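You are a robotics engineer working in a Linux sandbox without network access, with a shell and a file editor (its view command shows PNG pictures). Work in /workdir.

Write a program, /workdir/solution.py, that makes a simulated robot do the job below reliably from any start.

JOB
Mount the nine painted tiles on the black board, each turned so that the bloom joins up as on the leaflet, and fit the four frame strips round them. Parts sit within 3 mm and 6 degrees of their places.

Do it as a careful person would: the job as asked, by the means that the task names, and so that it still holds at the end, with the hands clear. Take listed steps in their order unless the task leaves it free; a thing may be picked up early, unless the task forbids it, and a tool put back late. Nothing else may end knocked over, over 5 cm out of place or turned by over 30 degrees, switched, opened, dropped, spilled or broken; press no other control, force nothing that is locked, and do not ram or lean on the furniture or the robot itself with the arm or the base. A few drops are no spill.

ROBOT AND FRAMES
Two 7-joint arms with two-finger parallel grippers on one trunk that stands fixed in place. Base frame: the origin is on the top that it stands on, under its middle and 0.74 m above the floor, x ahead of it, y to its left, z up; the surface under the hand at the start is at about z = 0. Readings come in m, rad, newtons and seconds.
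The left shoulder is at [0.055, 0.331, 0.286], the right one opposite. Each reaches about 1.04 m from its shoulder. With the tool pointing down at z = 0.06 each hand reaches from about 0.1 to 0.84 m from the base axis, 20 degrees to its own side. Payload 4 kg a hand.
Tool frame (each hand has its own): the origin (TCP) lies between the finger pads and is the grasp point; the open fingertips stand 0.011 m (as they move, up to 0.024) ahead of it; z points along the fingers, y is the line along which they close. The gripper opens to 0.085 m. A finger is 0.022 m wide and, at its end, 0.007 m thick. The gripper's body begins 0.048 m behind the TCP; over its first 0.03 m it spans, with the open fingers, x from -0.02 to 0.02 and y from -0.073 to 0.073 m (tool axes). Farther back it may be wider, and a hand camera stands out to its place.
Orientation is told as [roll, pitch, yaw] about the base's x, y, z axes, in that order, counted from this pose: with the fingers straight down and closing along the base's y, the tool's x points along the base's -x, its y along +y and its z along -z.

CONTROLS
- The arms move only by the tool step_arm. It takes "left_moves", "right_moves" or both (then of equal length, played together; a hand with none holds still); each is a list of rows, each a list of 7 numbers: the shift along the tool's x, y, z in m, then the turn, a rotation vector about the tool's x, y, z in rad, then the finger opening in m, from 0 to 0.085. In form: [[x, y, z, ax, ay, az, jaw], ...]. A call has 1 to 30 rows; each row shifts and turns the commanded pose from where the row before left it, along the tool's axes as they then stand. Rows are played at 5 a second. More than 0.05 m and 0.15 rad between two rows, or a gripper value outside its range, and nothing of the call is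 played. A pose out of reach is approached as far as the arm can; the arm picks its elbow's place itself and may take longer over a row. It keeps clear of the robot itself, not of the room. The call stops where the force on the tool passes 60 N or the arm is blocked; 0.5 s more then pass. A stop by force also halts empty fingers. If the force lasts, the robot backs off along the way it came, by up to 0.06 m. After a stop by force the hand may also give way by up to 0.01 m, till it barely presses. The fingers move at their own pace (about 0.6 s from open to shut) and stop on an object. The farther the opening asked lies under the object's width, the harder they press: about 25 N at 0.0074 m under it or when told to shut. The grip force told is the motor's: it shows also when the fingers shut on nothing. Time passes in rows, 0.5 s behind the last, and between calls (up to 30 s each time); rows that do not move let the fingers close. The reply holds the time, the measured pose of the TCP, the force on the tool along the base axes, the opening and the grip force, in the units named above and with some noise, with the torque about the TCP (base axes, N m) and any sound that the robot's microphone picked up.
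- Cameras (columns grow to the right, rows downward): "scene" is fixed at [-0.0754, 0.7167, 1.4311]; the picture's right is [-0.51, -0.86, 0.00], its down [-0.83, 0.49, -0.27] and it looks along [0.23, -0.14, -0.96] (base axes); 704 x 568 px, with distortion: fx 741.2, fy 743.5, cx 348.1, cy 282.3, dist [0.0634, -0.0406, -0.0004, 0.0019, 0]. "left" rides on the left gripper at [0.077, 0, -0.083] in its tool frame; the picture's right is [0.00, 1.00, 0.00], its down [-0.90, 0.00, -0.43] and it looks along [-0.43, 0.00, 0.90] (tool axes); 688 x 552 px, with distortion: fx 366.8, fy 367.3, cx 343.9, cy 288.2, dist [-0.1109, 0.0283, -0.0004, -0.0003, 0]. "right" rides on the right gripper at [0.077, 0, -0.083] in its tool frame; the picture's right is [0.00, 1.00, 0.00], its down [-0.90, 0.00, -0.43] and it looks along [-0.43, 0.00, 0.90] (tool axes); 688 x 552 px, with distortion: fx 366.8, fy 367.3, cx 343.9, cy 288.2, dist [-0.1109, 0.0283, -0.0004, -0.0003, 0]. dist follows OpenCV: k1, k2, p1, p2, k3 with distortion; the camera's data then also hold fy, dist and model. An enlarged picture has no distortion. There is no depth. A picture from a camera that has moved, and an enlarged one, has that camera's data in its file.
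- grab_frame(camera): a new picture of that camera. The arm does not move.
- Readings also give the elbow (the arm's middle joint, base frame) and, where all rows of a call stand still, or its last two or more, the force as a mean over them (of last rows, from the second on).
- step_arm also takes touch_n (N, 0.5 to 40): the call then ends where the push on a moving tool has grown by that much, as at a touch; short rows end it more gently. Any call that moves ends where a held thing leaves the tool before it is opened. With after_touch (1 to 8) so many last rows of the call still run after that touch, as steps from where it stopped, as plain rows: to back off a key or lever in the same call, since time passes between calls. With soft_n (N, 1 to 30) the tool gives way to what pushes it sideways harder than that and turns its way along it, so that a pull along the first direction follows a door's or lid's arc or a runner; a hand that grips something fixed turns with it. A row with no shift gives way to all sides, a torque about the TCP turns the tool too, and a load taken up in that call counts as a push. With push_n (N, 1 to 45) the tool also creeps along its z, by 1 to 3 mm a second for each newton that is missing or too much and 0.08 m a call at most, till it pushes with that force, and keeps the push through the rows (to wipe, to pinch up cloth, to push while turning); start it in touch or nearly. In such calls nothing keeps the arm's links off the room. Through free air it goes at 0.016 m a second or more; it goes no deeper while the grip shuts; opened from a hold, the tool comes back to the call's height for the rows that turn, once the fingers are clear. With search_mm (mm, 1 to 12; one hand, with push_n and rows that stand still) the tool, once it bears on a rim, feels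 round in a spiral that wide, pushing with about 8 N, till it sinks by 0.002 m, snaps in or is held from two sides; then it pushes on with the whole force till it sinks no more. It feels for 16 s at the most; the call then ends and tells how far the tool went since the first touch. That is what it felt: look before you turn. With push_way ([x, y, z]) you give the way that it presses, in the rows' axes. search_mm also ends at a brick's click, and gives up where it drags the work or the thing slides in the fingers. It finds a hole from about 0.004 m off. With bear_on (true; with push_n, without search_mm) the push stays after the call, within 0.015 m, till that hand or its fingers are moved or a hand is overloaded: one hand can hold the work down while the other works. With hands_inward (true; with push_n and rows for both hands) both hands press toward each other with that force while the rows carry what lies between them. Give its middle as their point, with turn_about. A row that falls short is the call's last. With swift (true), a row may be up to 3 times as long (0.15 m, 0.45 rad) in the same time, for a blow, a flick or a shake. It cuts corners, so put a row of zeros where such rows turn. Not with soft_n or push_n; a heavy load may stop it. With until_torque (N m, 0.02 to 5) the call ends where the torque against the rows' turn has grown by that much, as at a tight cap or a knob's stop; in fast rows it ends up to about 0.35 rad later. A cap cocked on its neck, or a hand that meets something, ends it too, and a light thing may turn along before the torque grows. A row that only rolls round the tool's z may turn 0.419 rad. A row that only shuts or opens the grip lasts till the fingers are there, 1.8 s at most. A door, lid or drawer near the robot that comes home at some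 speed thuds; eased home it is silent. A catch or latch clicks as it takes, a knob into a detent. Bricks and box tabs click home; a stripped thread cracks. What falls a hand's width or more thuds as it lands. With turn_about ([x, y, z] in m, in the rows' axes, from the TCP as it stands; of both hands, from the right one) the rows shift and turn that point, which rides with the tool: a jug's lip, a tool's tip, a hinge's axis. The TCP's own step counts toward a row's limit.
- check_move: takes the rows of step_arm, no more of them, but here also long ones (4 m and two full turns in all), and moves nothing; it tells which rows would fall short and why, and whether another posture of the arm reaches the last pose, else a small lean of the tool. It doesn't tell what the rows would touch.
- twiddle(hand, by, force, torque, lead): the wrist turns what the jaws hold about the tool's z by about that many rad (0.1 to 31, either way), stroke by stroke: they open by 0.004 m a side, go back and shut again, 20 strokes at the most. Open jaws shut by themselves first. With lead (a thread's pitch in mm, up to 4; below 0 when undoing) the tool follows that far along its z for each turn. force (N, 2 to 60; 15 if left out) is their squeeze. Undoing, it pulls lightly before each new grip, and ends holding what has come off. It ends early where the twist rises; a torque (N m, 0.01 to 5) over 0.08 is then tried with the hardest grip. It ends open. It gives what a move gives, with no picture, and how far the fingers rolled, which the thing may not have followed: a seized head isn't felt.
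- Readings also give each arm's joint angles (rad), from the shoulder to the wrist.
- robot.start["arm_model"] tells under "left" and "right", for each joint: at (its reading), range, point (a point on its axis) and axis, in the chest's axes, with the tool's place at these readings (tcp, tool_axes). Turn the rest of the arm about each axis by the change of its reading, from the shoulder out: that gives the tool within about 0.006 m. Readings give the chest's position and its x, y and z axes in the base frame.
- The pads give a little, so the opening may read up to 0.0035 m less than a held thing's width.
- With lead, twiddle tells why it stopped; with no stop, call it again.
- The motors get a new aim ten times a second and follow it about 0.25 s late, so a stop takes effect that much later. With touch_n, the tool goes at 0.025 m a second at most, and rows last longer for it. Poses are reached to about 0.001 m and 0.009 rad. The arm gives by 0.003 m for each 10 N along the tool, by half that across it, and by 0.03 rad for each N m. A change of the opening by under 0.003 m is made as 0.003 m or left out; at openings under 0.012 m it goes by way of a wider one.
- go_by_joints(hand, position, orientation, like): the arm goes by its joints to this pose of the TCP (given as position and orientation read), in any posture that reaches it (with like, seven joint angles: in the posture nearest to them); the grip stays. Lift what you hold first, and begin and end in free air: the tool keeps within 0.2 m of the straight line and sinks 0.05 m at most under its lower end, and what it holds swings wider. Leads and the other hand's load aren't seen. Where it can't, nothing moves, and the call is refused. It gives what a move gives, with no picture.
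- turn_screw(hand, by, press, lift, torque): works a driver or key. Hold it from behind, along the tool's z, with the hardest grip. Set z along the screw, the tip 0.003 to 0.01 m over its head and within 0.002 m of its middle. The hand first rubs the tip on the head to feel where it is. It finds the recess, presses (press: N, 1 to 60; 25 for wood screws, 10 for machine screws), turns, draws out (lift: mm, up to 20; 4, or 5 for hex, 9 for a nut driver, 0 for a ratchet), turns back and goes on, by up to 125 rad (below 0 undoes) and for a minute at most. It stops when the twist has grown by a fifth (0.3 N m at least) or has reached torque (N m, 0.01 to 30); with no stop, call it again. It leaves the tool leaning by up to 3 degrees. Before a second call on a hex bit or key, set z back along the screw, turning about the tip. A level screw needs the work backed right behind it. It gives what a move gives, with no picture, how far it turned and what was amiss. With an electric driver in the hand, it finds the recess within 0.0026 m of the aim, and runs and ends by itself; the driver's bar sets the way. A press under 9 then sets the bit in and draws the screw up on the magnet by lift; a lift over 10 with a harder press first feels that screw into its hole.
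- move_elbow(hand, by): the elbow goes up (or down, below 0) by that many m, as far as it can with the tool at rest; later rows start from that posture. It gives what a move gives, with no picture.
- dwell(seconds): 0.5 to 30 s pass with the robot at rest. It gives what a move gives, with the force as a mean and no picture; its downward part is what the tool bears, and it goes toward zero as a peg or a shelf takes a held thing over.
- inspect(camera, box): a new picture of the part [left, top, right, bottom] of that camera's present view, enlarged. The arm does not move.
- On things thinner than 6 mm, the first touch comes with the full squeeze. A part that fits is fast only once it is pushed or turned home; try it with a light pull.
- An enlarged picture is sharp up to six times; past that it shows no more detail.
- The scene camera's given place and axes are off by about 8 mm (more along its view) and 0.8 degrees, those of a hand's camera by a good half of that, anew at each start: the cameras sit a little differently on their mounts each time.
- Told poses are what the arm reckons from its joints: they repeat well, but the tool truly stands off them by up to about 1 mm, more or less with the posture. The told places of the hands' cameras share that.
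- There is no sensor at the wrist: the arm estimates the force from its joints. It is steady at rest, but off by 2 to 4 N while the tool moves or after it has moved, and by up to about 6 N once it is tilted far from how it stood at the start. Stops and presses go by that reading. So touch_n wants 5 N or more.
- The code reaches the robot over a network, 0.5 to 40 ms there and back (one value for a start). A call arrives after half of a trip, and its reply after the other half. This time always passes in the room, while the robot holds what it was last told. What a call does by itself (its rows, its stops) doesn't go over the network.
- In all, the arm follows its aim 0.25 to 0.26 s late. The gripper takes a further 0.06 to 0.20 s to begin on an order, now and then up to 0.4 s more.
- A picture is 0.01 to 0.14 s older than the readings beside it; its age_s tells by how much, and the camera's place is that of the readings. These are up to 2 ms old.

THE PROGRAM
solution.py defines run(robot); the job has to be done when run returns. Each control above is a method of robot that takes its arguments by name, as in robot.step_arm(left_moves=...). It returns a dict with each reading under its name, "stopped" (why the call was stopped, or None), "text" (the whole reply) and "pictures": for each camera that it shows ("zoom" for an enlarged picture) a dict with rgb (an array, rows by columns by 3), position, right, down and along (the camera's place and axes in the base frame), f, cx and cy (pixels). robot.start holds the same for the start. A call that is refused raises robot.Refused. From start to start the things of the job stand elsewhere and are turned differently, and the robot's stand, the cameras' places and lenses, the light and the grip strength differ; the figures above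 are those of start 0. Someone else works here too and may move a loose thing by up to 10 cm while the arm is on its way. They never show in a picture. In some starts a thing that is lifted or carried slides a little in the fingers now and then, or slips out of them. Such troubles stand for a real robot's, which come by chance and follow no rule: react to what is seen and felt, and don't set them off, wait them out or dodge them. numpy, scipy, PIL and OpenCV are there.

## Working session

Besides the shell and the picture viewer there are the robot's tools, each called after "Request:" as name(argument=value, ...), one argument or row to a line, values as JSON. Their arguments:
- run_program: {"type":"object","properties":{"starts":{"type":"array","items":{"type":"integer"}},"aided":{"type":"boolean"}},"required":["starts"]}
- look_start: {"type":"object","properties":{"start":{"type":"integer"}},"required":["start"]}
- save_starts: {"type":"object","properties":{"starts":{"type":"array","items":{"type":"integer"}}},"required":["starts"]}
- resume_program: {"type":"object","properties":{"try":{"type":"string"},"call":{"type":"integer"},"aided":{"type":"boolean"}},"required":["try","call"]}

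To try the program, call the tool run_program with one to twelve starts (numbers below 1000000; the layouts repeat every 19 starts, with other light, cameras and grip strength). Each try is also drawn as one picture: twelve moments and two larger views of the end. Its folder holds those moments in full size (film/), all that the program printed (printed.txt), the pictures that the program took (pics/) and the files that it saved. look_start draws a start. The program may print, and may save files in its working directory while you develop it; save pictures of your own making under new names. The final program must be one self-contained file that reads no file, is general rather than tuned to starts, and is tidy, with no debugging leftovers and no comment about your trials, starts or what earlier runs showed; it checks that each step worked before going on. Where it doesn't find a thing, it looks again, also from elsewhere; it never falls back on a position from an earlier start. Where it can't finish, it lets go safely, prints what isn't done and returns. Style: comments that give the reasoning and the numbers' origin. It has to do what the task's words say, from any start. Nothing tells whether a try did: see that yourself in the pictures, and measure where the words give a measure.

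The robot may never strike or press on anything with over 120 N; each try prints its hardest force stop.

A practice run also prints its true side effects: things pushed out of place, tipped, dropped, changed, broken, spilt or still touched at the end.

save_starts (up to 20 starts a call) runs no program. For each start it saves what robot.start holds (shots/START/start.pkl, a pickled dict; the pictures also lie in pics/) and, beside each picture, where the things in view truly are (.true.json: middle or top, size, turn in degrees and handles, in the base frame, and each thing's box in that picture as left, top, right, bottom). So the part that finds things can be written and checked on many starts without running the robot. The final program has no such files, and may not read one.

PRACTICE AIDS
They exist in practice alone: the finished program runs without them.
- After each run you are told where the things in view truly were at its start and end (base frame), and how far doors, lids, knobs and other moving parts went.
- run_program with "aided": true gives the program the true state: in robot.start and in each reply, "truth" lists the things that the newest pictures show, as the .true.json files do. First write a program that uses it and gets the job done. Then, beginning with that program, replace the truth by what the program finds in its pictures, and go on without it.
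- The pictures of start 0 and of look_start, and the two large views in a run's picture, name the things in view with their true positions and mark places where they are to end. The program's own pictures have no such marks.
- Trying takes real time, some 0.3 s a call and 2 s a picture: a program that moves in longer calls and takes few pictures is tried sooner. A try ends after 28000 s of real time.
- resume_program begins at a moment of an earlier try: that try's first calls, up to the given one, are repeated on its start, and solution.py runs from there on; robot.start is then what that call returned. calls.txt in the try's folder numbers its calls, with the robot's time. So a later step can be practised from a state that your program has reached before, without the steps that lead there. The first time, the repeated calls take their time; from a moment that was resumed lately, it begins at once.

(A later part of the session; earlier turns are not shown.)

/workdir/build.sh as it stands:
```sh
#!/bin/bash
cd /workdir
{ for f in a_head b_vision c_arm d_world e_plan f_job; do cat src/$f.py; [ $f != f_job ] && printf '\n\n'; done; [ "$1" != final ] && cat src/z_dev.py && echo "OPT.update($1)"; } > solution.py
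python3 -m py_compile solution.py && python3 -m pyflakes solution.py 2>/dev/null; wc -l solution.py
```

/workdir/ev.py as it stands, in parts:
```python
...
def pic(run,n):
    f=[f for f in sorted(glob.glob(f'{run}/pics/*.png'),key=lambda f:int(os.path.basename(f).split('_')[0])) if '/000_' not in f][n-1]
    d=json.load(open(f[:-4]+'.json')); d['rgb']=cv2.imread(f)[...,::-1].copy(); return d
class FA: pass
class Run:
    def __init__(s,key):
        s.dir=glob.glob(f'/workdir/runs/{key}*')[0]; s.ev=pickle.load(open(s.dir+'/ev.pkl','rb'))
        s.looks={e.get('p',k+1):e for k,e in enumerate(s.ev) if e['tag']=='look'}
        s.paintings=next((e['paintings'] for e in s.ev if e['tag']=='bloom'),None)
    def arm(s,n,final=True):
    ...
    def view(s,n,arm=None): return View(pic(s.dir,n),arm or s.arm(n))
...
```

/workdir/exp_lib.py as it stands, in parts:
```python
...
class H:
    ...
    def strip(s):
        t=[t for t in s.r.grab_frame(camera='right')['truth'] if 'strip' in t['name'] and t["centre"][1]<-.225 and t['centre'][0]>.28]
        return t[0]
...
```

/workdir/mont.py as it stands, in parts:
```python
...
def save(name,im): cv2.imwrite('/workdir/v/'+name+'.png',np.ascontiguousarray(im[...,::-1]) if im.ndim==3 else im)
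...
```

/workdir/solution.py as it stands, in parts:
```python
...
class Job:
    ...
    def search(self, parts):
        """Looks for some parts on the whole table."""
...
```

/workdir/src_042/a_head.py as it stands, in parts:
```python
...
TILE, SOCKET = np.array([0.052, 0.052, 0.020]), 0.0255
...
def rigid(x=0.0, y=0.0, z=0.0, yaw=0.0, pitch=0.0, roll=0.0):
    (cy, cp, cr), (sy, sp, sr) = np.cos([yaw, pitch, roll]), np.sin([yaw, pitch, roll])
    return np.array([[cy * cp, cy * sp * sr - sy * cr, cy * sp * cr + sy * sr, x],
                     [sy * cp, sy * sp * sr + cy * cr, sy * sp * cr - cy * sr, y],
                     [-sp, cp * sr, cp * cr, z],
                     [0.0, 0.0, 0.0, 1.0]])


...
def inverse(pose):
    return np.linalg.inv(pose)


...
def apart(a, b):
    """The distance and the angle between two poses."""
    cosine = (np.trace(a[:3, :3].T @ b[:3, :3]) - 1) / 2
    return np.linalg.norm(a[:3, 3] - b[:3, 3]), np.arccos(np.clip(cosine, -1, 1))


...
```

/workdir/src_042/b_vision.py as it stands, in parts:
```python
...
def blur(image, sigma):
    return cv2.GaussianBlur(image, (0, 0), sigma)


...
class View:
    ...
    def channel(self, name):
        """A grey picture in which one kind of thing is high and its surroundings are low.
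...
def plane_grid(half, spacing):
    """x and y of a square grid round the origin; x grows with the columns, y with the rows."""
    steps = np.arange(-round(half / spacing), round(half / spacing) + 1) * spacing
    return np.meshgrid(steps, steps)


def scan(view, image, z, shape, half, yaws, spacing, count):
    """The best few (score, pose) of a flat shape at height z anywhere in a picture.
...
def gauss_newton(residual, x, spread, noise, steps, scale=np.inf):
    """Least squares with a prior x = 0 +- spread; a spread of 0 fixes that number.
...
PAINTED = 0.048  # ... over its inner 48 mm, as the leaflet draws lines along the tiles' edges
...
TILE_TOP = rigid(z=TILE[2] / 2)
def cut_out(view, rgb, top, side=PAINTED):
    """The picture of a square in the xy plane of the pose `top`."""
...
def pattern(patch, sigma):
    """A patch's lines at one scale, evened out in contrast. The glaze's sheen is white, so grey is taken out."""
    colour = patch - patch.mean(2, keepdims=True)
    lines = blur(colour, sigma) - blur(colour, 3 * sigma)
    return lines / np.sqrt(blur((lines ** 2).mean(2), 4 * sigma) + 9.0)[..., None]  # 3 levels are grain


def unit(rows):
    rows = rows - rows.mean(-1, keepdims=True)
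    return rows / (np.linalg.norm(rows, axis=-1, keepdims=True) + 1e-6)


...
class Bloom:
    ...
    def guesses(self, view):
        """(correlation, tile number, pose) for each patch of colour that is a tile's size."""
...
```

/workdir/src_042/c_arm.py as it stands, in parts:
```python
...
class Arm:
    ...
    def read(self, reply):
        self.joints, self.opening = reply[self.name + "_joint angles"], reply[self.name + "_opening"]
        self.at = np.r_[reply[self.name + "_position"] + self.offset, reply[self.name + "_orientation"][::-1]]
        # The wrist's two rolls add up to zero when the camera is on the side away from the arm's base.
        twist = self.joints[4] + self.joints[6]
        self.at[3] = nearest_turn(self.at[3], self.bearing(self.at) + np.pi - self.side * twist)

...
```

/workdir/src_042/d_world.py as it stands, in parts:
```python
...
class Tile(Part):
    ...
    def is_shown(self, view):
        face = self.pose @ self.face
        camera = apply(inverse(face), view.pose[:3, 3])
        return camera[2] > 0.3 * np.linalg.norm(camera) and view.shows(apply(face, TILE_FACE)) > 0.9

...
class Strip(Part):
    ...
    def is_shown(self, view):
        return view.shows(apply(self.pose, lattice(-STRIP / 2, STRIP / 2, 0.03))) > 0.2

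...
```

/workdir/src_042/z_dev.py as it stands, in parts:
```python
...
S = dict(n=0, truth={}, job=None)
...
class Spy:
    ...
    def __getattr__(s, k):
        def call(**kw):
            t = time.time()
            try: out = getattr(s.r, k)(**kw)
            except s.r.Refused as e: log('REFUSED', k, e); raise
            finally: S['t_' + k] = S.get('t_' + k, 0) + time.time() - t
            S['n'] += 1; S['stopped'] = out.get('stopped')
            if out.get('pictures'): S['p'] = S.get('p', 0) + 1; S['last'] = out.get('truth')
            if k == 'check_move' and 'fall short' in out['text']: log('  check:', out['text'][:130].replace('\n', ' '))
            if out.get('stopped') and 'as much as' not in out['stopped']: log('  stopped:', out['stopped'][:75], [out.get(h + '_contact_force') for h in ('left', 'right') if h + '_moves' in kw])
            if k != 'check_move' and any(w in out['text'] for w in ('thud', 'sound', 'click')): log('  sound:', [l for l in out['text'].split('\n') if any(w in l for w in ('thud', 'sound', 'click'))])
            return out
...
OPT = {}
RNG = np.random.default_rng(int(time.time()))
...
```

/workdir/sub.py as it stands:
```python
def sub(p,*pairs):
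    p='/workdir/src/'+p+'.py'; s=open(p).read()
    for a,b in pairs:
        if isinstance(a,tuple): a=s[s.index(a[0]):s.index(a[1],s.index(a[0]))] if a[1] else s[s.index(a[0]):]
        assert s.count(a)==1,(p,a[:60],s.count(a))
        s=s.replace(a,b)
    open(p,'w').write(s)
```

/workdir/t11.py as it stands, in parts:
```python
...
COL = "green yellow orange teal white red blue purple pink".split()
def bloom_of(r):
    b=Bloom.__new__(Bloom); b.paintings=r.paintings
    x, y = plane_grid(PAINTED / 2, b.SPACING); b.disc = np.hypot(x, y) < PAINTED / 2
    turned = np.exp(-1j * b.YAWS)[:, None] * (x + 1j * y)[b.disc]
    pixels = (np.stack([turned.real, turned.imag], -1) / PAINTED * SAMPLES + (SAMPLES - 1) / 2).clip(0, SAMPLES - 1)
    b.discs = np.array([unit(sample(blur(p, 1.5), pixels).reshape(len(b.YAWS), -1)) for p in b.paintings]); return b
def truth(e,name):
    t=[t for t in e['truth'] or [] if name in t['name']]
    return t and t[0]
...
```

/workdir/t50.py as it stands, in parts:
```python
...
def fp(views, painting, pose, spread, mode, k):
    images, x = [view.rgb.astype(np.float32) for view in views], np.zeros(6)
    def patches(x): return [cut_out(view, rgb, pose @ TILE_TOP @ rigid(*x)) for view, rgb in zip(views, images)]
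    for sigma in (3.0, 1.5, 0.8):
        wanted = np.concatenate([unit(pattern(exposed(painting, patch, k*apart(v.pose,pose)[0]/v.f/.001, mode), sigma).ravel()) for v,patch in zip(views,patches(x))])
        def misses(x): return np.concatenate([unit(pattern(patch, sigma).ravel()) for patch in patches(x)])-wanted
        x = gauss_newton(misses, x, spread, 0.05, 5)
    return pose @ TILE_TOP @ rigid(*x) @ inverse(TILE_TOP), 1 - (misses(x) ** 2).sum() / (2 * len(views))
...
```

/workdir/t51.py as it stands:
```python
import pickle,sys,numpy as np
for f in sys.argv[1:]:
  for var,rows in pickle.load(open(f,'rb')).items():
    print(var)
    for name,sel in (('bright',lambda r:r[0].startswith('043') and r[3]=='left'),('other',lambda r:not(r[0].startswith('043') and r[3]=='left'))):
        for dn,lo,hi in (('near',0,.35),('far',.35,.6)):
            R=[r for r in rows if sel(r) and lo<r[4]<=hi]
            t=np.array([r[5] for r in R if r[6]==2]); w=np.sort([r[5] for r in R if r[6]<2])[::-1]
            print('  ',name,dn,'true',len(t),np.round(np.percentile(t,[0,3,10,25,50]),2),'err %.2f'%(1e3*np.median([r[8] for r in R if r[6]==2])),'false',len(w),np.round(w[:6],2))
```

```bash
cd /workdir; python3 - <<'EOF'
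from sub import sub
sub('b_vision',(('def fit_painting(','class Bloom:'),'''def ceilings(*patches):
    """For each patch, the levels that cut off as much of each colour as a bright camera has burnt out in any of them."""
    kept = np.min([(patch < 245).mean((0, 1)) for patch in patches], axis=0)  # grain reaches 10 levels below white
    return [np.float32([np.quantile(patch[..., k], kept[k]) for k in range(3)]) for patch in patches]


def fit_painting(views, painting, pose, spread):
    """Moves a tile till its painting matches some pictures, from coarse to fine: (pose, mean correlation)."""
    images, x = [view.rgb.astype(np.float32) for view in views], np.zeros(6)

    def patches(x):
        return [cut_out(view, rgb, pose @ TILE_TOP @ rigid(*x)) for view, rgb in zip(views, images)]

    for sigma in (3.0, 1.5, 0.8):
        def signature(patches, levels):
            return np.concatenate([unit(pattern(np.minimum(*pair), sigma).ravel()) for pair in zip(patches, levels)])

        levels, painting_levels = zip(*(ceilings(patch, painting) for patch in patches(x)))
        wanted = signature([painting] * len(views), painting_levels)
        x = gauss_newton(lambda x: signature(patches(x), levels) - wanted, x, spread, 0.05, 5)
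    return pose @ TILE_TOP @ rigid(*x) @ inverse(TILE_TOP), signature(patches(x), levels) @ wanted / len(views)


'''))
EOF
sed -n '/^def ceilings/,/^class Bloom/p' src/b_vision.py; cat sub.py
python3 - <<'EOF'
s=open('t50.py').read()
s=s.replace("    images, x = [view.rgb.astype(np.float32) for view in views], np.zeros(6)\n","    if mode=='src': return fit_painting(views,painting,pose,spread)\n    images, x = [view.rgb.astype(np.float32) for view in views], np.zeros(6)\n")
open('t50.py','w').write(s)
EOF
export OMP_NUM_THREADS=1 OPENBLAS_NUM_THREADS=1; time python3 t50.py rc.pkl "'src',0"; python3 t51.py rc.pkl
```

```text
def ceilings(*patches):
    """For each patch, the levels that cut off as much of each colour as a bright camera has burnt out in any of them."""
    kept = np.min([(patch < 245).mean((0, 1)) for patch in patches], axis=0)  # grain reaches 10 levels below white
    return [np.float32([np.quantile(patch[..., k], kept[k]) for k in range(3)]) for patch in patches]


def fit_painting(views, painting, pose, spread):
    """Moves a tile till its painting matches some pictures, from coarse to fine: (pose, mean correlation)."""
    images, x = [view.rgb.astype(np.float32) for view in views], np.zeros(6)

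    def patches(x):
        return [cut_out(view, rgb, pose @ TILE_TOP @ rigid(*x)) for view, rgb in zip(views, images)]

    for sigma in (3.0, 1.5, 0.8):
        def signature(patches, levels):
            return np.concatenate([unit(pattern(np.minimum(*pair), sigma).ravel()) for pair in zip(patches, levels)])

        levels, painting_levels = zip(*(ceilings(patch, painting) for patch in patches(x)))
        wanted = signature([painting] * len(views), painting_levels)
        x = gauss_newton(lambda x: signature(patches(x), levels) - wanted, x, spread, 0.05, 5)
    return pose @ TILE_TOP @ rigid(*x) @ inverse(TILE_TOP), signature(patches(x), levels) @ wanted / len(views)


class Bloom:
def sub(p,*pairs):
    p='/workdir/src/'+p+'.py'; s=open(p).read()
    for a,b in pairs:
        if isinstance(a,tuple): a=s[s.index(a[0]):s.index(a[1],s.index(a[0]))] if a[1] else s[s.index(a[0]):]
        assert s.count(a)==1,(p,a[:60],s.count(a))
        s=s.replace(a,b)
    open(p,'w').write(s)
('src', 0)
   bright near true 4 [0.85 0.85 0.85 0.85 0.9 ] err 1.22 false 25 [0.27 0.23 0.2  0.2  0.19 0.16]
   bright far true 32 [0.56 0.6  0.71 0.82 0.87] err 1.16 false 42 [0.75 0.73 0.34 0.33 0.27 0.26]
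   other near true 99 [0.45 0.64 0.89 0.94 0.97] err 1.03 false 184 [0.42 0.36 0.35 0.32 0.31 0.3 ]
   other far true 154 [0.45 0.67 0.8  0.86 0.9 ] err 0.92 false 515 [0.41 0.41 0.39 0.38 0.38 0.36]
real	0m35.977s
user	0m36.858s
sys	0m0.348s
```

```bash
cd /workdir; python3 - <<'EOF'
from sub import sub
sub('b_vision',(('def ceilings(','class Bloom:'),'''def ceiling(patch, other):
    """The levels that cut off as much of each colour in a patch as a bright camera has burnt out in another."""
    kept = (other < 245).mean((0, 1))  # grain reaches 10 levels below white
    return np.float32([np.quantile(patch[..., k], kept[k]) for k in range(3)])


def fit_painting(views, painting, pose, spread):
    """Moves a tile till its painting matches some pictures, from coarse to fine: (pose, mean correlation)."""
    images, x = [view.rgb.astype(np.float32) for view in views], np.zeros(6)

    def patches(x):
        return [cut_out(view, rgb, pose @ TILE_TOP @ rigid(*x)) for view, rgb in zip(views, images)]

    def lines(patches, ceilings):
        return np.concatenate([unit(pattern(np.minimum(*pair), sigma).ravel()) for pair in zip(patches, ceilings)])

    for sigma in (3.0, 1.5, 0.8):
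        seen = patches(x)
        wanted = lines([painting] * len(seen), [ceiling(painting, patch) for patch in seen])
        ceilings = [ceiling(patch, painting) for patch in seen]
        x = gauss_newton(lambda x: lines(patches(x), ceilings) - wanted, x, spread, 0.05, 5)
    return pose @ TILE_TOP @ rigid(*x) @ inverse(TILE_TOP), lines(patches(x), ceilings) @ wanted / len(views)


'''))
EOF
export OMP_NUM_THREADS=1 OPENBLAS_NUM_THREADS=1; time python3 t50.py rc.pkl "'src',0"; python3 t51.py rc.pkl
python3 - <<'EOF'
s=open('/workdir/src/z_dev.py').read()
s=s.replace("""            if out.get('pictures'): S['p']""","""            for pc in (out.get('pictures') or {}).values() if OPT.get('cam') else []:
                gain, cast, sg, noise = OPT['cam']; zoom = 1 if 'dist' in pc else pc['f'] / 367
                im = pc['rgb'].astype(np.float32)
                if k in ('grab_frame', 'inspect'):
                    key = kw['camera']; S.setdefault('g' + key, gain / np.median(s.start['pictures'][key]['rgb'][:330].mean(2)) if gain else 1)
                    im = (blur(im, sg * zoom) if sg else im) * S['g' + key] * np.float32(cast) + RNG.normal(0, noise, im.shape)
                    pc['rgb'] = np.uint8(im.clip(0, 255))
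            if out.get('pictures'): S['p']""")
open('/workdir/src/z_dev.py','w').write(s)
EOF
./build.sh "cam=(200,(1,1,1),0,0)"
```

```text
('src', 0)
   bright near true 4 [0.92 0.92 0.92 0.92 0.94] err 1.31 false 25 [0.28 0.23 0.21 0.2  0.18 0.17]
   bright far true 33 [0.68 0.71 0.83 0.88 0.88] err 1.20 false 41 [0.8  0.77 0.35 0.26 0.26 0.26]
   other near true 98 [0.45 0.64 0.89 0.94 0.96] err 1.02 false 185 [0.42 0.36 0.35 0.31 0.3  0.3 ]
   other far true 157 [0.43 0.73 0.81 0.87 0.9 ] err 0.92 false 512 [0.41 0.41 0.39 0.38 0.34 0.33]
1955 solution.py
real	0m43.848s
user	0m45.014s
sys	0m0.296s
```

Request:
run_program(
  starts=[420,421,425,429],
  aided=true,
)

```text
start 420: the program ran to its end; ended at 725 s after 533 calls; force stops 0; side effects: none; picture: runs/045_start420/film.png
truly, at the start (base frame, m): black mounting board middle [0.347, 0.054, 0.018], turned -91.0 degrees; blue bloom tile middle [0.205, 0.342, 0.01], turned 112.0 degrees; purple bloom tile middle [0.32, 0.27, 0.01], turned -75.0 degrees; pink bloom tile middle [0.303, 0.353, 0.01], turned -106.0 degrees; teal bloom tile middle [0.497, 0.476, 0.01], turned 31.0 degrees; white bloom tile middle [0.228, 0.259, 0.01], turned -91.0 degrees; red bloom tile middle [0.135, 0.262, 0.01], turned -98.0 degrees; green bloom tile middle [0.501, 0.326, 0.01], turned -172.0 degrees; yellow bloom tile middle [0.355, 0.515, 0.01], turned 107.0 degrees; orange bloom tile middle [0.11, 0.065, 0.01], turned -103.0 degrees; oak frame strip middle [0.235, -0.109, 0.011], turned 3.0 degrees; oak frame strip middle [0.342, -0.172, 0.011], turned -179.0 degrees; oak frame strip middle [0.338, -0.228, 0.011], turned 4.0 degrees; oak frame strip middle [0.323, -0.352, 0.011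], turned 13.0 degrees; leaflet middle [0.594, -0.041, 0.133], turned -90.0 degrees
truly, at the end (base frame, m): black mounting board middle [0.347, 0.054, 0.018], turned -91.0 degrees; blue bloom tile middle [0.283, 0.121, 0.023], turned -91.0 degrees; purple bloom tile middle [0.281, 0.056, 0.023], turned -91.0 degrees; pink bloom tile middle [0.28, -0.01, 0.023], turned -91.0 degrees; teal bloom tile middle [0.348, 0.12, 0.023], turned -91.0 degrees; white bloom tile middle [0.347, 0.054, 0.023], turned -91.0 degrees; red bloom tile middle [0.346, -0.012, 0.023], turned -91.0 degrees; green bloom tile middle [0.414, 0.118, 0.023], turned -91.0 degrees; yellow bloom tile middle [0.414, 0.052, 0.023], turned -91.0 degrees; orange bloom tile middle [0.411, -0.013, 0.023], turned -91.0 degrees; oak frame strip middle [0.349, 0.167, 0.024], turned -1.0 degrees; oak frame strip middle [0.46, 0.051, 0.024], turned -91.0 degrees; oak frame strip middle [0.234, 0.056, 0.024], turned 89.0 degrees; oak frame strip middle [0.344, -0.059, 0.024], turned 179.0 degrees; painted clock face middle [0.308, -0.485, 0.048], turned -90.0 degrees; leaflet middle [0.597, -0.71, 0.133], turned -90.0 degrees
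Trouble: the left arm did not arrive: stopped in row 15 (left hand): the held thing left the tool; the commanded pose is now the measured one
Trouble: the jaws did not close on the tile for row 2, column 3

start 421: the program ran to its end; ended at 1381 s after 874 calls; force stops 0; side effects: none; picture: runs/045_start421/film.png
truly, at the start (base frame, m): black mounting board middle [0.368, -0.01, 0.018], turned -90.0 degrees; blue bloom tile middle [0.363, 0.353, 0.01], turned 162.0 degrees; purple bloom tile middle [0.255, 0.326, 0.01], turned 16.0 degrees; pink bloom tile middle [0.496, 0.369, 0.01], turned -110.0 degrees; teal bloom tile middle [0.444, 0.251, 0.01], turned -73.0 degrees; white bloom tile middle [0.166, 0.259, 0.01], turned -131.0 degrees; red bloom tile middle [0.128, 0.111, 0.01], turned 174.0 degrees; green bloom tile middle [0.349, 0.269, 0.01], turned 96.0 degrees; yellow bloom tile middle [0.33, 0.171, 0.01], turned 163.0 degrees; orange bloom tile middle [0.424, 0.16, 0.01], turned -38.0 degrees; oak frame strip middle [0.436, -0.18, 0.011], turned 172.0 degrees; oak frame strip middle [0.362, -0.237, 0.011], turned -179.0 degrees; oak frame strip middle [0.302, -0.298, 0.011], turned -9.0 degrees; oak frame strip middle [0.386, -0.44, 0.011], turned -168.0 degrees; leaflet middle [0.677, 0.006, 0.133], turned -89.0 degrees
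truly, at the end (base frame, m): black mounting board middle [0.368, -0.01, 0.018], turned -90.0 degrees; blue bloom tile middle [0.302, 0.056, 0.023], turned -89.0 degrees; purple bloom tile middle [0.303, -0.01, 0.023], turned -90.0 degrees; pink bloom tile middle [0.303, -0.077, 0.023], turned -90.0 degrees; teal bloom tile middle [0.369, 0.056, 0.023], turned -90.0 degrees; white bloom tile middle [0.166, 0.259, 0.01], turned -131.0 degrees; red bloom tile middle [0.369, -0.075, 0.023], turned -90.0 degrees; green bloom tile middle [0.434, 0.056, 0.023], turned -90.0 degrees; yellow bloom tile middle [0.433, -0.01, 0.023], turned -90.0 degrees; orange bloom tile middle [0.434, -0.076, 0.023], turned -90.0 degrees; oak frame strip middle [0.436, -0.18, 0.011], turned 172.0 degrees; oak frame strip middle [0.362, -0.237, 0.011], turned -179.0 degrees; oak frame strip middle [0.302, -0.298, 0.011], turned -9.0 degrees; oak frame strip middle [0.386, -0.44, 0.011], turned -168.0 degrees; painted clock face middle [0.358, -0.535, 0.048], turned -90.0 degrees; face rest middle [0.358, -0.535, 0.023], turned -90.0 degrees
Not done: the tile for row 2, column 2 is not mounted.
Not done: frame strip 1 is not mounted.
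Not done: frame strip 2 is not mounted.
Not done: frame strip 3 is not mounted.
Not done: frame strip 4 is not mounted.

start 425: the program ran to its end; ended at 680 s after 497 calls; force stops 0; side effects: none; picture: runs/045_start425/film.png
truly, at the start (base frame, m): black mounting board middle [0.362, -0.074, 0.018], turned -84.0 degrees; blue bloom tile middle [0.375, 0.403, 0.01], turned 108.0 degrees; purple bloom tile middle [0.572, 0.36, 0.01], turned 144.0 degrees; pink bloom tile middle [0.348, 0.26, 0.01], turned -35.0 degrees; teal bloom tile middle [0.547, 0.231, 0.01], turned 6.0 degrees; white bloom tile middle [0.089, 0.232, 0.01], turned -145.0 degrees; red bloom tile middle [0.439, 0.13, 0.01], turned 167.0 degrees; green bloom tile middle [0.281, 0.366, 0.01], turned 133.0 degrees; yellow bloom tile middle [0.364, 0.124, 0.01], turned -89.0 degrees; orange bloom tile middle [0.158, 0.09, 0.01], turned 0.0 degrees; oak frame strip middle [0.358, -0.235, 0.011], turned 0.0 degrees; oak frame strip middle [0.328, -0.29, 0.011], turned 0.0 degrees; oak frame strip middle [0.358, -0.339, 0.011], turned -1.0 degrees; oak frame strip middle [0.225, -0.418, 0.011], turned -179.0 degrees; leaflet middle [0.663, -0.066, 0.133], turned -90.0 degrees
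truly, at the end (base frame, m): black mounting board middle [0.362, -0.074, 0.018], turned -84.0 degrees; blue bloom tile middle [0.29, -0.015, 0.023], turned -84.0 degrees; purple bloom tile middle [0.297, -0.081, 0.023], turned -84.0 degrees; pink bloom tile middle [0.303, -0.147, 0.023], turned -84.0 degrees; teal bloom tile middle [0.356, -0.008, 0.023], turned -84.0 degrees; white bloom tile middle [0.362, -0.074, 0.023], turned -84.0 degrees; red bloom tile middle [0.37, -0.139, 0.023], turned -85.0 degrees; green bloom tile middle [0.421, -0.001, 0.023], turned -84.0 degrees; yellow bloom tile middle [0.428, -0.067, 0.023], turned -84.0 degrees; orange bloom tile middle [0.435, -0.132, 0.023], turned -85.0 degrees; oak frame strip middle [0.374, -0.187, 0.024], turned -174.0 degrees; oak frame strip middle [0.351, 0.038, 0.024], turned 6.0 degrees; oak frame strip middle [0.25, -0.086, 0.024], turned 96.0 degrees; oak frame strip middle [0.475, -0.062, 0.024], turned -84.0 degrees; painted clock face middle [0.358, -0.585, 0.048], turned -90.0 degrees; face rest middle [0.358, -0.585, 0.023], turned -90.0 degrees
Trouble: the left arm did not arrive: stopped in row 15 (left hand): the held thing left the tool; the commanded pose is now the measured one

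start 429: the program ran to its end; ended at 847 s after 591 calls; force stops 0; side effects: none; picture: runs/045_start429/film.png
truly, at the start (base frame, m): black mounting board middle [0.412, 0.018, 0.018], turned -90.0 degrees; blue bloom tile middle [0.346, 0.264, 0.01], turned 50.0 degrees; purple bloom tile middle [0.158, 0.277, 0.01], turned -66.0 degrees; pink bloom tile middle [0.193, 0.465, 0.01], turned -16.0 degrees; teal bloom tile middle [0.252, 0.303, 0.01], turned 94.0 degrees; white bloom tile middle [0.559, 0.395, 0.01], turned -93.0 degrees; red bloom tile middle [0.443, 0.253, 0.01], turned 21.0 degrees; green bloom tile middle [0.443, 0.501, 0.01], turned -20.0 degrees; yellow bloom tile middle [0.161, 0.036, 0.01], turned 176.0 degrees; orange bloom tile middle [0.342, 0.413, 0.01], turned 110.0 degrees; oak frame strip middle [0.335, -0.133, 0.011], turned -2.0 degrees; oak frame strip middle [0.23, -0.224, 0.011], turned 176.0 degrees; oak frame strip middle [0.368, -0.405, 0.011], turned -6.0 degrees; oak frame strip middle [0.333, -0.308, 0.011], turned -171.0 degrees; leaflet middle [0.662, 0.131, 0.133], turned -91.0 degrees
truly, at the end (base frame, m): black mounting board middle [0.412, 0.018, 0.018], turned -90.0 degrees; blue bloom tile middle [0.346, 0.084, 0.023], turned -90.0 degrees; purple bloom tile middle [0.346, 0.018, 0.023], turned -90.0 degrees; pink bloom tile middle [0.347, -0.048, 0.023], turned -90.0 degrees; teal bloom tile middle [0.412, 0.084, 0.023], turned -90.0 degrees; white bloom tile middle [0.412, 0.018, 0.023], turned -90.0 degrees; red bloom tile middle [0.413, -0.047, 0.023], turned -90.0 degrees; green bloom tile middle [0.478, 0.085, 0.023], turned -90.0 degrees; yellow bloom tile middle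 [0.478, 0.019, 0.023], turned -90.0 degrees; orange bloom tile middle [0.478, -0.047, 0.023], turned -90.0 degrees; oak frame strip middle [0.413, 0.131, 0.024], turned 0.0 degrees; oak frame strip middle [0.413, -0.095, 0.024], turned 180.0 degrees; oak frame strip middle [0.525, 0.018, 0.024], turned -90.0 degrees; oak frame strip middle [0.3, 0.019, 0.024], turned 90.0 degrees; painted clock face middle [0.358, -0.485, 0.048], turned -90.0 degrees; clock movement middle [0.268, -0.875, 0.025], turned -84.0 degrees
Trouble: the left arm did not arrive: stopped in row 4 (left hand): the held thing left the tool; the commanded pose is now the measured one
Trouble: the left arm did not arrive: stopped in row 7 (left hand): the held thing left the tool; the commanded pose is now the measured one
```

```bash
cd /workdir; grep -n -i "white\|calib\|leaflet\|survey\|TROUBLE" runs/045_start421/dev.txt | cut -c1-160 | head -20; for r in 420 421 425 429; do echo $r; grep -c "None $" runs/045_start$r/dev.txt; grep "track.*False\|board False\|calib" runs/045_start$r/dev.txt | cut -c1-170| head -8; done
python3 - <<'EOF'
s=open('/workdir/ev.py').read()
s=s.replace("d['rgb']=cv2.imread(f)[...,::-1].copy(); return d","""d['rgb']=cv2.imread(f)[...,::-1].copy()
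    import re; m=re.search(r'OPT.update\\(.*cam=(.*)\\)$',open(run+'/solution.py').read().strip())
    if m:
        gain,cast,sg,noise=eval(m.group(1)); key=f[:-4].split('_')[-1]; key=key if key in('left','right') else 'left'
        g=gain/np.median(cv2.imread(f'{run}/pics/000_{key}.png')[:330].mean(2)) if gain else 1
        im=d['rgb'].astype(np.float32); d['rgb']=np.uint8(((blur(im,sg) if sg else im)*g*np.float32(cast)+np.random.normal(0,noise,im.shape)).clip(0,255))
    return d""")
open('/workdir/ev.py','w').write(s)
EOF
python3 t46.py 045_start421 4 0.166 0.259 -131 130 | cut -c1-150
```

```text
2:[48 p14 25s] survey 14 board (365.2 -8.4 0.0 | -90.4 0.0 0.0) panel (614.8 -90.7 60.0 | -89.7 -0.0 60.0) disc (360.6 -530.2 -0.6 | 0.0 -0.0 0.0)
3:[66 p20 35s] calib left True (4.0 0.9 -1.8 | 0.2 0.1 0.1) board (368.8 -10.1 -0.1 | -90.0 -0.0 0.0) true(368 -10 18 | -90 t0) [1704, 1672, 1313]/[1752, 1758, 
4:[90 p26 48s] calib right True (-0.9 4.4 0.1 | -0.3 -0.3 0.1) board (369.7 -9.4 -0.3 | -90.1 -0.0 0.0) true(368 -10 18 | -90 t0) [1726, 1674, 1322]/[1778, 1785
5:[100 p28 54s] leaflet (613.4 -95.6 63.1 | -89.0 0.0 59.9) [96]/[96]
11:[100 p28 100s] found white 0 None 
20:[149 p42 134s] sighted white 0 None 
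148:[585 p144 503s] sighted white 0 None 
165:[693 p178 630s] sighted white 0 None 
182:[803 p212 763s] sighted white 0 None 
420
1
[70 p20 38s] calib left True (-4.3 0.5 0.3 | -0.3 -0.5 0.1) board (346.1 54.6 0.0 | -91.2 -0.0 0.0) true(347 54 18 | -91 t0) [1685, 1700, 1276]/[1759, 1781, 1280]
[94 p26 52s] calib right True (1.5 3.5 4.6 | -0.6 0.1 -0.2) board (346.5 53.8 0.4 | -91.3 -0.0 0.0) true(347 54 18 | -91 t0) [1637, 1691, 1299]/[1693, 1784, 1300]
[133 p34 126s]   track yellow False 0 (353.5 516.1 10.0 | 107.0 -0.0 0.0) true(355 515 10 | 107 t0) m0.61
[239 p58 195s]   track red False 0 (133.6 262.1 10.0 | -97.8 -0.0 0.0) true(135 262 10 | -98 t0) m0.95
[454 p99 334s]   track strip4 False 0 (341.2 -171.3 11.0 | -178.5 -0.0 0.0) true(342 -172 11 | -179 t0) [26, 16]/[83, 16]
421
27
[66 p20 35s] calib left True (4.0 0.9 -1.8 | 0.2 0.1 0.1) board (368.8 -10.1 -0.1 | -90.0 -0.0 0.0) true(368 -10 18 | -90 t0) [1704, 1672, 1313]/[1752, 1758, 1314]
[90 p26 48s] calib right True (-0.9 4.4 0.1 | -0.3 -0.3 0.1) board (369.7 -9.4 -0.3 | -90.1 -0.0 0.0) true(368 -10 18 | -90 t0) [1726, 1674, 1322]/[1778, 1785, 1323]
[152 p43 137s]   track purple False 0 (256.4 326.2 10.0 | 15.7 -0.0 0.0) true(255 326 10 | 16 t0) m0.95
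[176 p48 154s]   track yellow False 0 (330.2 170.6 10.0 | 162.8 -0.0 0.0) true(330 171 10 | 163 t0) m0.68
[332 p90 313s]   track yellow False 0 (434.6 -10.5 22.7 | -90.0 -0.0 0.0) true(433 -10 23 | -90 t0) m0.66
[449 p116 400s]   track purple False 0 (256.4 326.2 10.0 | 15.7 -0.0 0.0) true(255 326 10 | 16 t0) m0.95
425
2
[69 p20 37s] calib left True (-0.8 2.5 -0.0 | 0.4 -0.1 -0.3) board (361.4 -75.3 -0.1 | -84.0 -0.0 0.0) true(362 -74 18 | -84 t0) [1627, 1650, 1301]/[1684, 1723, 1302]
[93 p26 50s] calib right True (2.0 2.0 1.8 | 0.0 0.3 -0.1) board (361.8 -75.7 0.5 | -84.0 -0.0 0.0) true(362 -74 18 | -84 t0) [1717, 1713, 1292]/[1767, 1798, 1294]
[111 p29 110s]   track blue False 0 (375.2 402.3 10.0 | 108.5 -0.0 0.0) true(375 403 10 | 108 t0) m0.98
429
0
[70 p20 37s] calib left True (-1.8 -1.7 4.5 | 0.1 0.2 0.4) board (412.1 18.5 0.3 | -90.0 -0.0 0.0) true(412 18 18 | -90 t0) [1668, 1697, 1302]/[1723, 1779, 1316]
[94 p26 50s] calib right True (4.3 0.6 6.1 | 0.2 -0.1 -0.1) board (410.6 17.8 0.1 | -90.1 -0.0 0.0) true(412 18 18 | -90 t0) [1675, 1732, 1286]/[1723, 1797, 1295]
[160 p42 147s]   track orange False 0 (341.3 413.8 10.0 | 109.6 -0.0 0.0) true(342 413 10 | 110 t0) m0.63
[209 p53 183s]   track purple False 0 (157.8 276.8 10.0 | -66.1 -0.0 0.0) true(158 277 10 | -66 t0) m0.33
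[318 p73 248s]   track purple False 0 (157.8 276.8 10.0 | -66.1 -0.0 0.0) true(158 277 10 | -66 t0) m0.61
5 right d0.56 m0.03 []
6 right d0.51 m0.60 []
11 left d0.48 m0.89 []
13 left d0.48 m0.79 []
39 left d0.50 m0.89 []
41 left d0.47 m0.89 []
48 left d0.32 m0.71 [(0.7, 4, 1, 0), (0.44, 0, -49, 20), (0.39, 6, 81, 33), (0.37, 4, 41, 4), (0.34, 6, 41, 32), (0.31, 0, -9, 24)]
49 left d0.41 m0.83 [(0.79, 4, 1, 2), (0.46, 4, 41, 4)]
50 left d0.36 m0.94 [(0.83, 4, 1, 2), (0.44, 4, 41, 3)]
51 left d0.36 m0.93 [(0.66, 4, -9, 4), (0.48, 4, 31, 5)]
53 right d0.35 m0.91 [(0.81, 4, 1, 3), (0.44, 4, 41, 4)]
54 right d0.35 m0.90 [(0.79, 4, 1, 1), (0.45, 4, 41, 2)]
57 right d0.41 m0.84 [(0.63, 4, -9, 6), (0.51, 4, 31, 6)]
58 right d0.41 m0.85 [(0.89, 4, 1, 4), (0.48, 2, 51, 24), (0.47, 4, 41, 5), (0.43, 2, 11, 23)]
60 right d0.32 m0.93 []
61 left d0.38 m0.78 [(0.45, 2, 21, 21), (0.42, 2, 61, 33)]
62 left d0.45 m0.49 [(0.42, 2, 61, 29), (0.4, 2, 101, 39)]
63 left d0.35 m0.00 []
69 right d0.46 m0.71 []
74 left d0.47 m0.89 []
76 left d0.49 m0.79 []
79 left d0.35 m0.94 [(0.71, 4, 1, 2), (0.44, 4, 41, 2)]
80 left d0.36 m0.93 [(0.85, 4, 1, 2), (0.47, 4, 41, 4)]
81 left d0.41 m0.86 [(0.72, 4, 1, 3), (0.47, 4, 41, 3)]
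82 left d0.38 m0.89 [(0.57, 4, -9, 5), (0.47, 4, 31, 5)]
84 left d0.33 m0.77 [(0.47, 2, 21, 18), (0.42, 2, 61, 21)]
86 left d0.32 m0.69 [(0.69, 4, 1, 1), (0.44, 0, -49, 20), (0.37, 4, 41, 4), (0.32, 0, -89, 29)]
```

View /workdir/v/m.png

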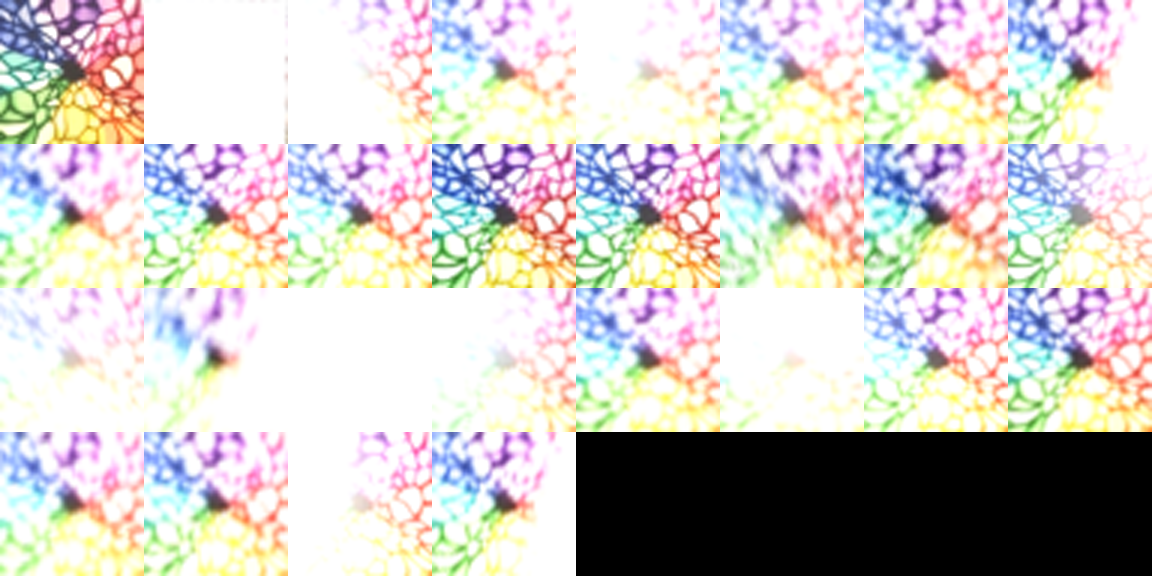

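```bash
cd /workdir; cat > t53.py <<'EOF'
from t11 import *
R=Run('045_start421'); true=np.array([0.166,0.259])
def shape(x, y): return np.hypot(x, y) < 0.022, abs(np.hypot(x, y) - 0.045) < 0.008
ims=[]
for n in (11,13,39,41,60):
    v=R.view(n); f=scan(v,v.channel('colour'),TILE[2],shape,.056,[0.],.004,60)
    print(n,[(i,round(s,3),round(np.linalg.norm(p[:2,3]-true)*1e3)) for i,(s,p) in enumerate(f) if np.linalg.norm(p[:2,3]-true)<.04],np.round([s for s,_ in f[::6]],2))
    ims.append(cv2.resize(v.rgb,(512,421)))
save('m',np.vstack([np.hstack(ims[:2]),np.hstack(ims[2:4])]))
EOF
python3 t53.py
```

```text
11 [(26, np.float64(0.15), 17), (59, np.float64(0.061), 39)] [0.64 0.34 0.25 0.19 0.16 0.13 0.11 0.09 0.08 0.07]
13 [(34, np.float64(0.143), 26)] [0.59 0.41 0.28 0.22 0.19 0.17 0.12 0.1  0.08 0.07]
39 [(34, np.float64(0.153), 20)] [0.63 0.39 0.3  0.25 0.21 0.17 0.15 0.14 0.11 0.09]
41 [(24, np.float64(0.194), 19), (58, np.float64(0.073), 19)] [0.62 0.4  0.28 0.23 0.19 0.15 0.11 0.11 0.08 0.08]
60 [(26, np.float64(0.14), 18), (47, np.float64(0.039), 33), (50, np.float64(0.037), 26)] [0.66 0.35 0.26 0.19 0.14 0.12 0.08 0.06 0.04 0.03]
```

View /workdir/v/m.png

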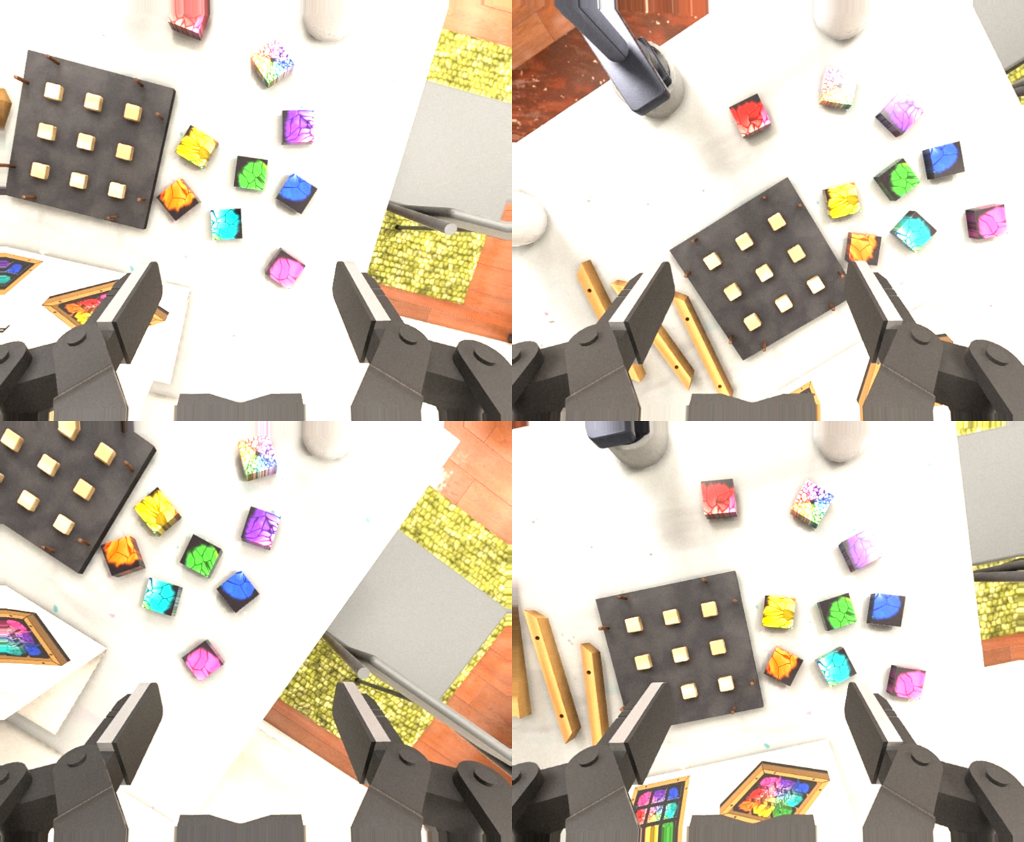

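```bash
cd /workdir; cat > t54.py <<'EOF'
from t11 import *
# recall of guesses in sweep pictures
for key in sys.argv[1:]:
    r=Run(key); b=bloom_of(r); hit=np.zeros(9,int); tot=np.zeros(9,int); n=0; T=0
    for p in range(1,15):
        v=r.view(p); e=r.looks[p]; t0=time.time(); G=[g for g in b.guesses(v) if g[0]>.4]; T+=time.time()-t0; n+=len(G)
        for k in range(9):
            t=truth(e,COL[k]+' bloom')
            if not t: continue
            pose=rigid(*t['centre'],np.radians(t['yaw']))
            if not Tile('t',[],pose=pose).is_shown(v): continue
            tot[k]+=1; hit[k]+=any(num==k and apart(g,pose)[0]<.008 and apart(g,pose)[1]<.25 for _,num,g in G)
    print(key,' '.join(f'{h}/{t}' for h,t in zip(hit,tot)),'guesses',n,'%.1fs'%T,flush=True)
EOF
export OMP_NUM_THREADS=1 OPENBLAS_NUM_THREADS=1; K="045_start421 045_start425 043_start100014 032_start292 033_start301 037_start323 039_start372"
python3 t54.py $K
python3 - <<'EOF'
from sub import sub
sub('b_vision',('''        x, y = plane_grid(PAINTED / 2 + 0.015, self.SPACING)  # the colour may lie 15 mm off a tile's middle
''','''        x, y = plane_grid(PAINTED / 2 + 0.025, self.SPACING)  # most of the colour may lie on a tile's side
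'''),('''0.056, [0.0], 0.004, 20):''','''0.056, [0.0], 0.004, 40):'''))
EOF
python3 t54.py $K
```

```text
045_start421 4/4 4/4 5/5 6/6 0/4 2/2 4/4 3/4 4/4 guesses 552 2.2s
045_start425 3/4 5/5 2/2 5/5 2/2 5/5 4/5 3/3 4/4 guesses 548 2.5s
043_start100014 2/4 4/4 4/4 3/3 5/6 2/2 2/3 4/4 4/4 guesses 549 2.0s
032_start292 3/4 5/5 2/2 5/5 2/2 4/4 4/4 3/3 4/4 guesses 545 2.1s
033_start301 3/4 3/3 4/4 1/1 1/2 2/2 3/4 4/4 4/4 guesses 543 2.6s
037_start323 3/3 1/1 4/4 4/4 4/4 3/4 1/2 2/3 3/3 guesses 547 2.4s
039_start372 5/5 2/2 4/4 4/5 3/3 6/6 4/4 2/4 4/4 guesses 559 2.3s
045_start421 4/4 4/4 5/5 6/6 2/4 2/2 4/4 3/4 4/4 guesses 1047 5.0s
045_start425 3/4 5/5 2/2 5/5 2/2 5/5 4/5 3/3 4/4 guesses 1058 5.0s
043_start100014 2/4 4/4 4/4 3/3 6/6 2/2 2/3 4/4 4/4 guesses 1061 4.8s
032_start292 3/4 5/5 2/2 5/5 2/2 4/4 4/4 3/3 4/4 guesses 1094 5.4s
033_start301 3/4 3/3 4/4 1/1 1/2 2/2 3/4 4/4 4/4 guesses 1069 4.9s
037_start323 3/3 1/1 4/4 4/4 4/4 3/4 1/2 2/3 3/3 guesses 1069 4.9s
039_start372 5/5 2/2 4/4 4/5 3/3 6/6 4/4 3/4 4/4 guesses 1092 4.5s
```

```bash
cd /workdir; sed -i 's/^            tot\[k\]+=1; hit/            if not any(num==k and apart(g,pose)[0]<.008 and apart(g,pose)[1]<.25 for _,num,g in G): print("   miss",p,COL[k],"d%.2f"%apart(v.pose,pose)[0],"m%.2f"%fit_painting([v],b.paintings[k],pose,FLAT)[1],[(round(float(l),2),int(num),round(apart(g,pose)[0]*1e3),round(np.degrees(apart(g,pose)[1]))) for l,num,g in G if apart(g,pose)[0]<.03])\n&/' t54.py; export OMP_NUM_THREADS=1 OPENBLAS_NUM_THREADS=1; python3 t54.py 045_start421 045_start425 043_start100014 032_start292 033_start301 037_start323 039_start372
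```

```text
   miss 5 white d0.56 m0.03 []
   miss 6 white d0.51 m0.60 [(0.43, 2, 18, 21), (0.4, 2, 11, 69)]
   miss 6 purple d0.53 m0.01 []
045_start421 4/4 4/4 5/5 6/6 2/4 2/2 4/4 3/4 4/4 guesses 1047 4.5s
   miss 6 green d0.55 m0.41 [(0.74, 0, 11, 37), (0.7, 0, 9, 77)]
   miss 12 blue d0.44 m0.67 [(0.8, 6, 6, 18), (0.72, 6, 7, 22)]
045_start425 3/4 5/5 2/2 5/5 2/2 5/5 4/5 3/3 4/4 guesses 1058 4.7s
   miss 5 green d0.53 m0.48 []
   miss 6 green d0.49 m0.75 []
   miss 13 blue d0.53 m0.09 []
043_start100014 2/4 4/4 4/4 3/3 6/6 2/2 2/3 4/4 4/4 guesses 1061 4.6s
   miss 6 green d0.55 m0.88 [(0.78, 0, 10, 37), (0.75, 0, 7, 77)]
032_start292 3/4 5/5 2/2 5/5 2/2 4/4 4/4 3/3 4/4 guesses 1094 4.6s
   miss 10 green d0.49 m0.88 [(0.73, 0, 14, 97), (0.7, 0, 12, 137)]
   miss 10 white d0.50 m0.39 [(0.58, 8, 1, 20), (0.54, 8, 1, 60)]
   miss 11 blue d0.56 m0.85 [(0.79, 6, 4, 18), (0.74, 6, 11, 58)]
033_start301 3/4 3/3 4/4 1/1 1/2 2/2 3/4 4/4 4/4 guesses 1069 6.2s
   miss 10 blue d0.54 m0.15 []
   miss 10 purple d0.48 m0.50 [(0.55, 7, 2, 45), (0.51, 7, 4, 85)]
   miss 13 red d0.56 m0.47 [(0.52, 2, 3, 118), (0.49, 2, 3, 158)]
037_start323 3/3 1/1 4/4 4/4 4/4 3/4 1/2 2/3 3/3 guesses 1069 5.9s
   miss 5 purple d0.57 m0.46 []
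   miss 6 teal d0.52 m0.69 []
039_start372 5/5 2/2 4/4 4/5 3/3 6/6 4/4 3/4 4/4 guesses 1092 5.0s
```

```bash
cd /workdir; ./build.sh "cam=(72,(1.08,1,.88),0.8,3)"
```

```text
1955 solution.py
```

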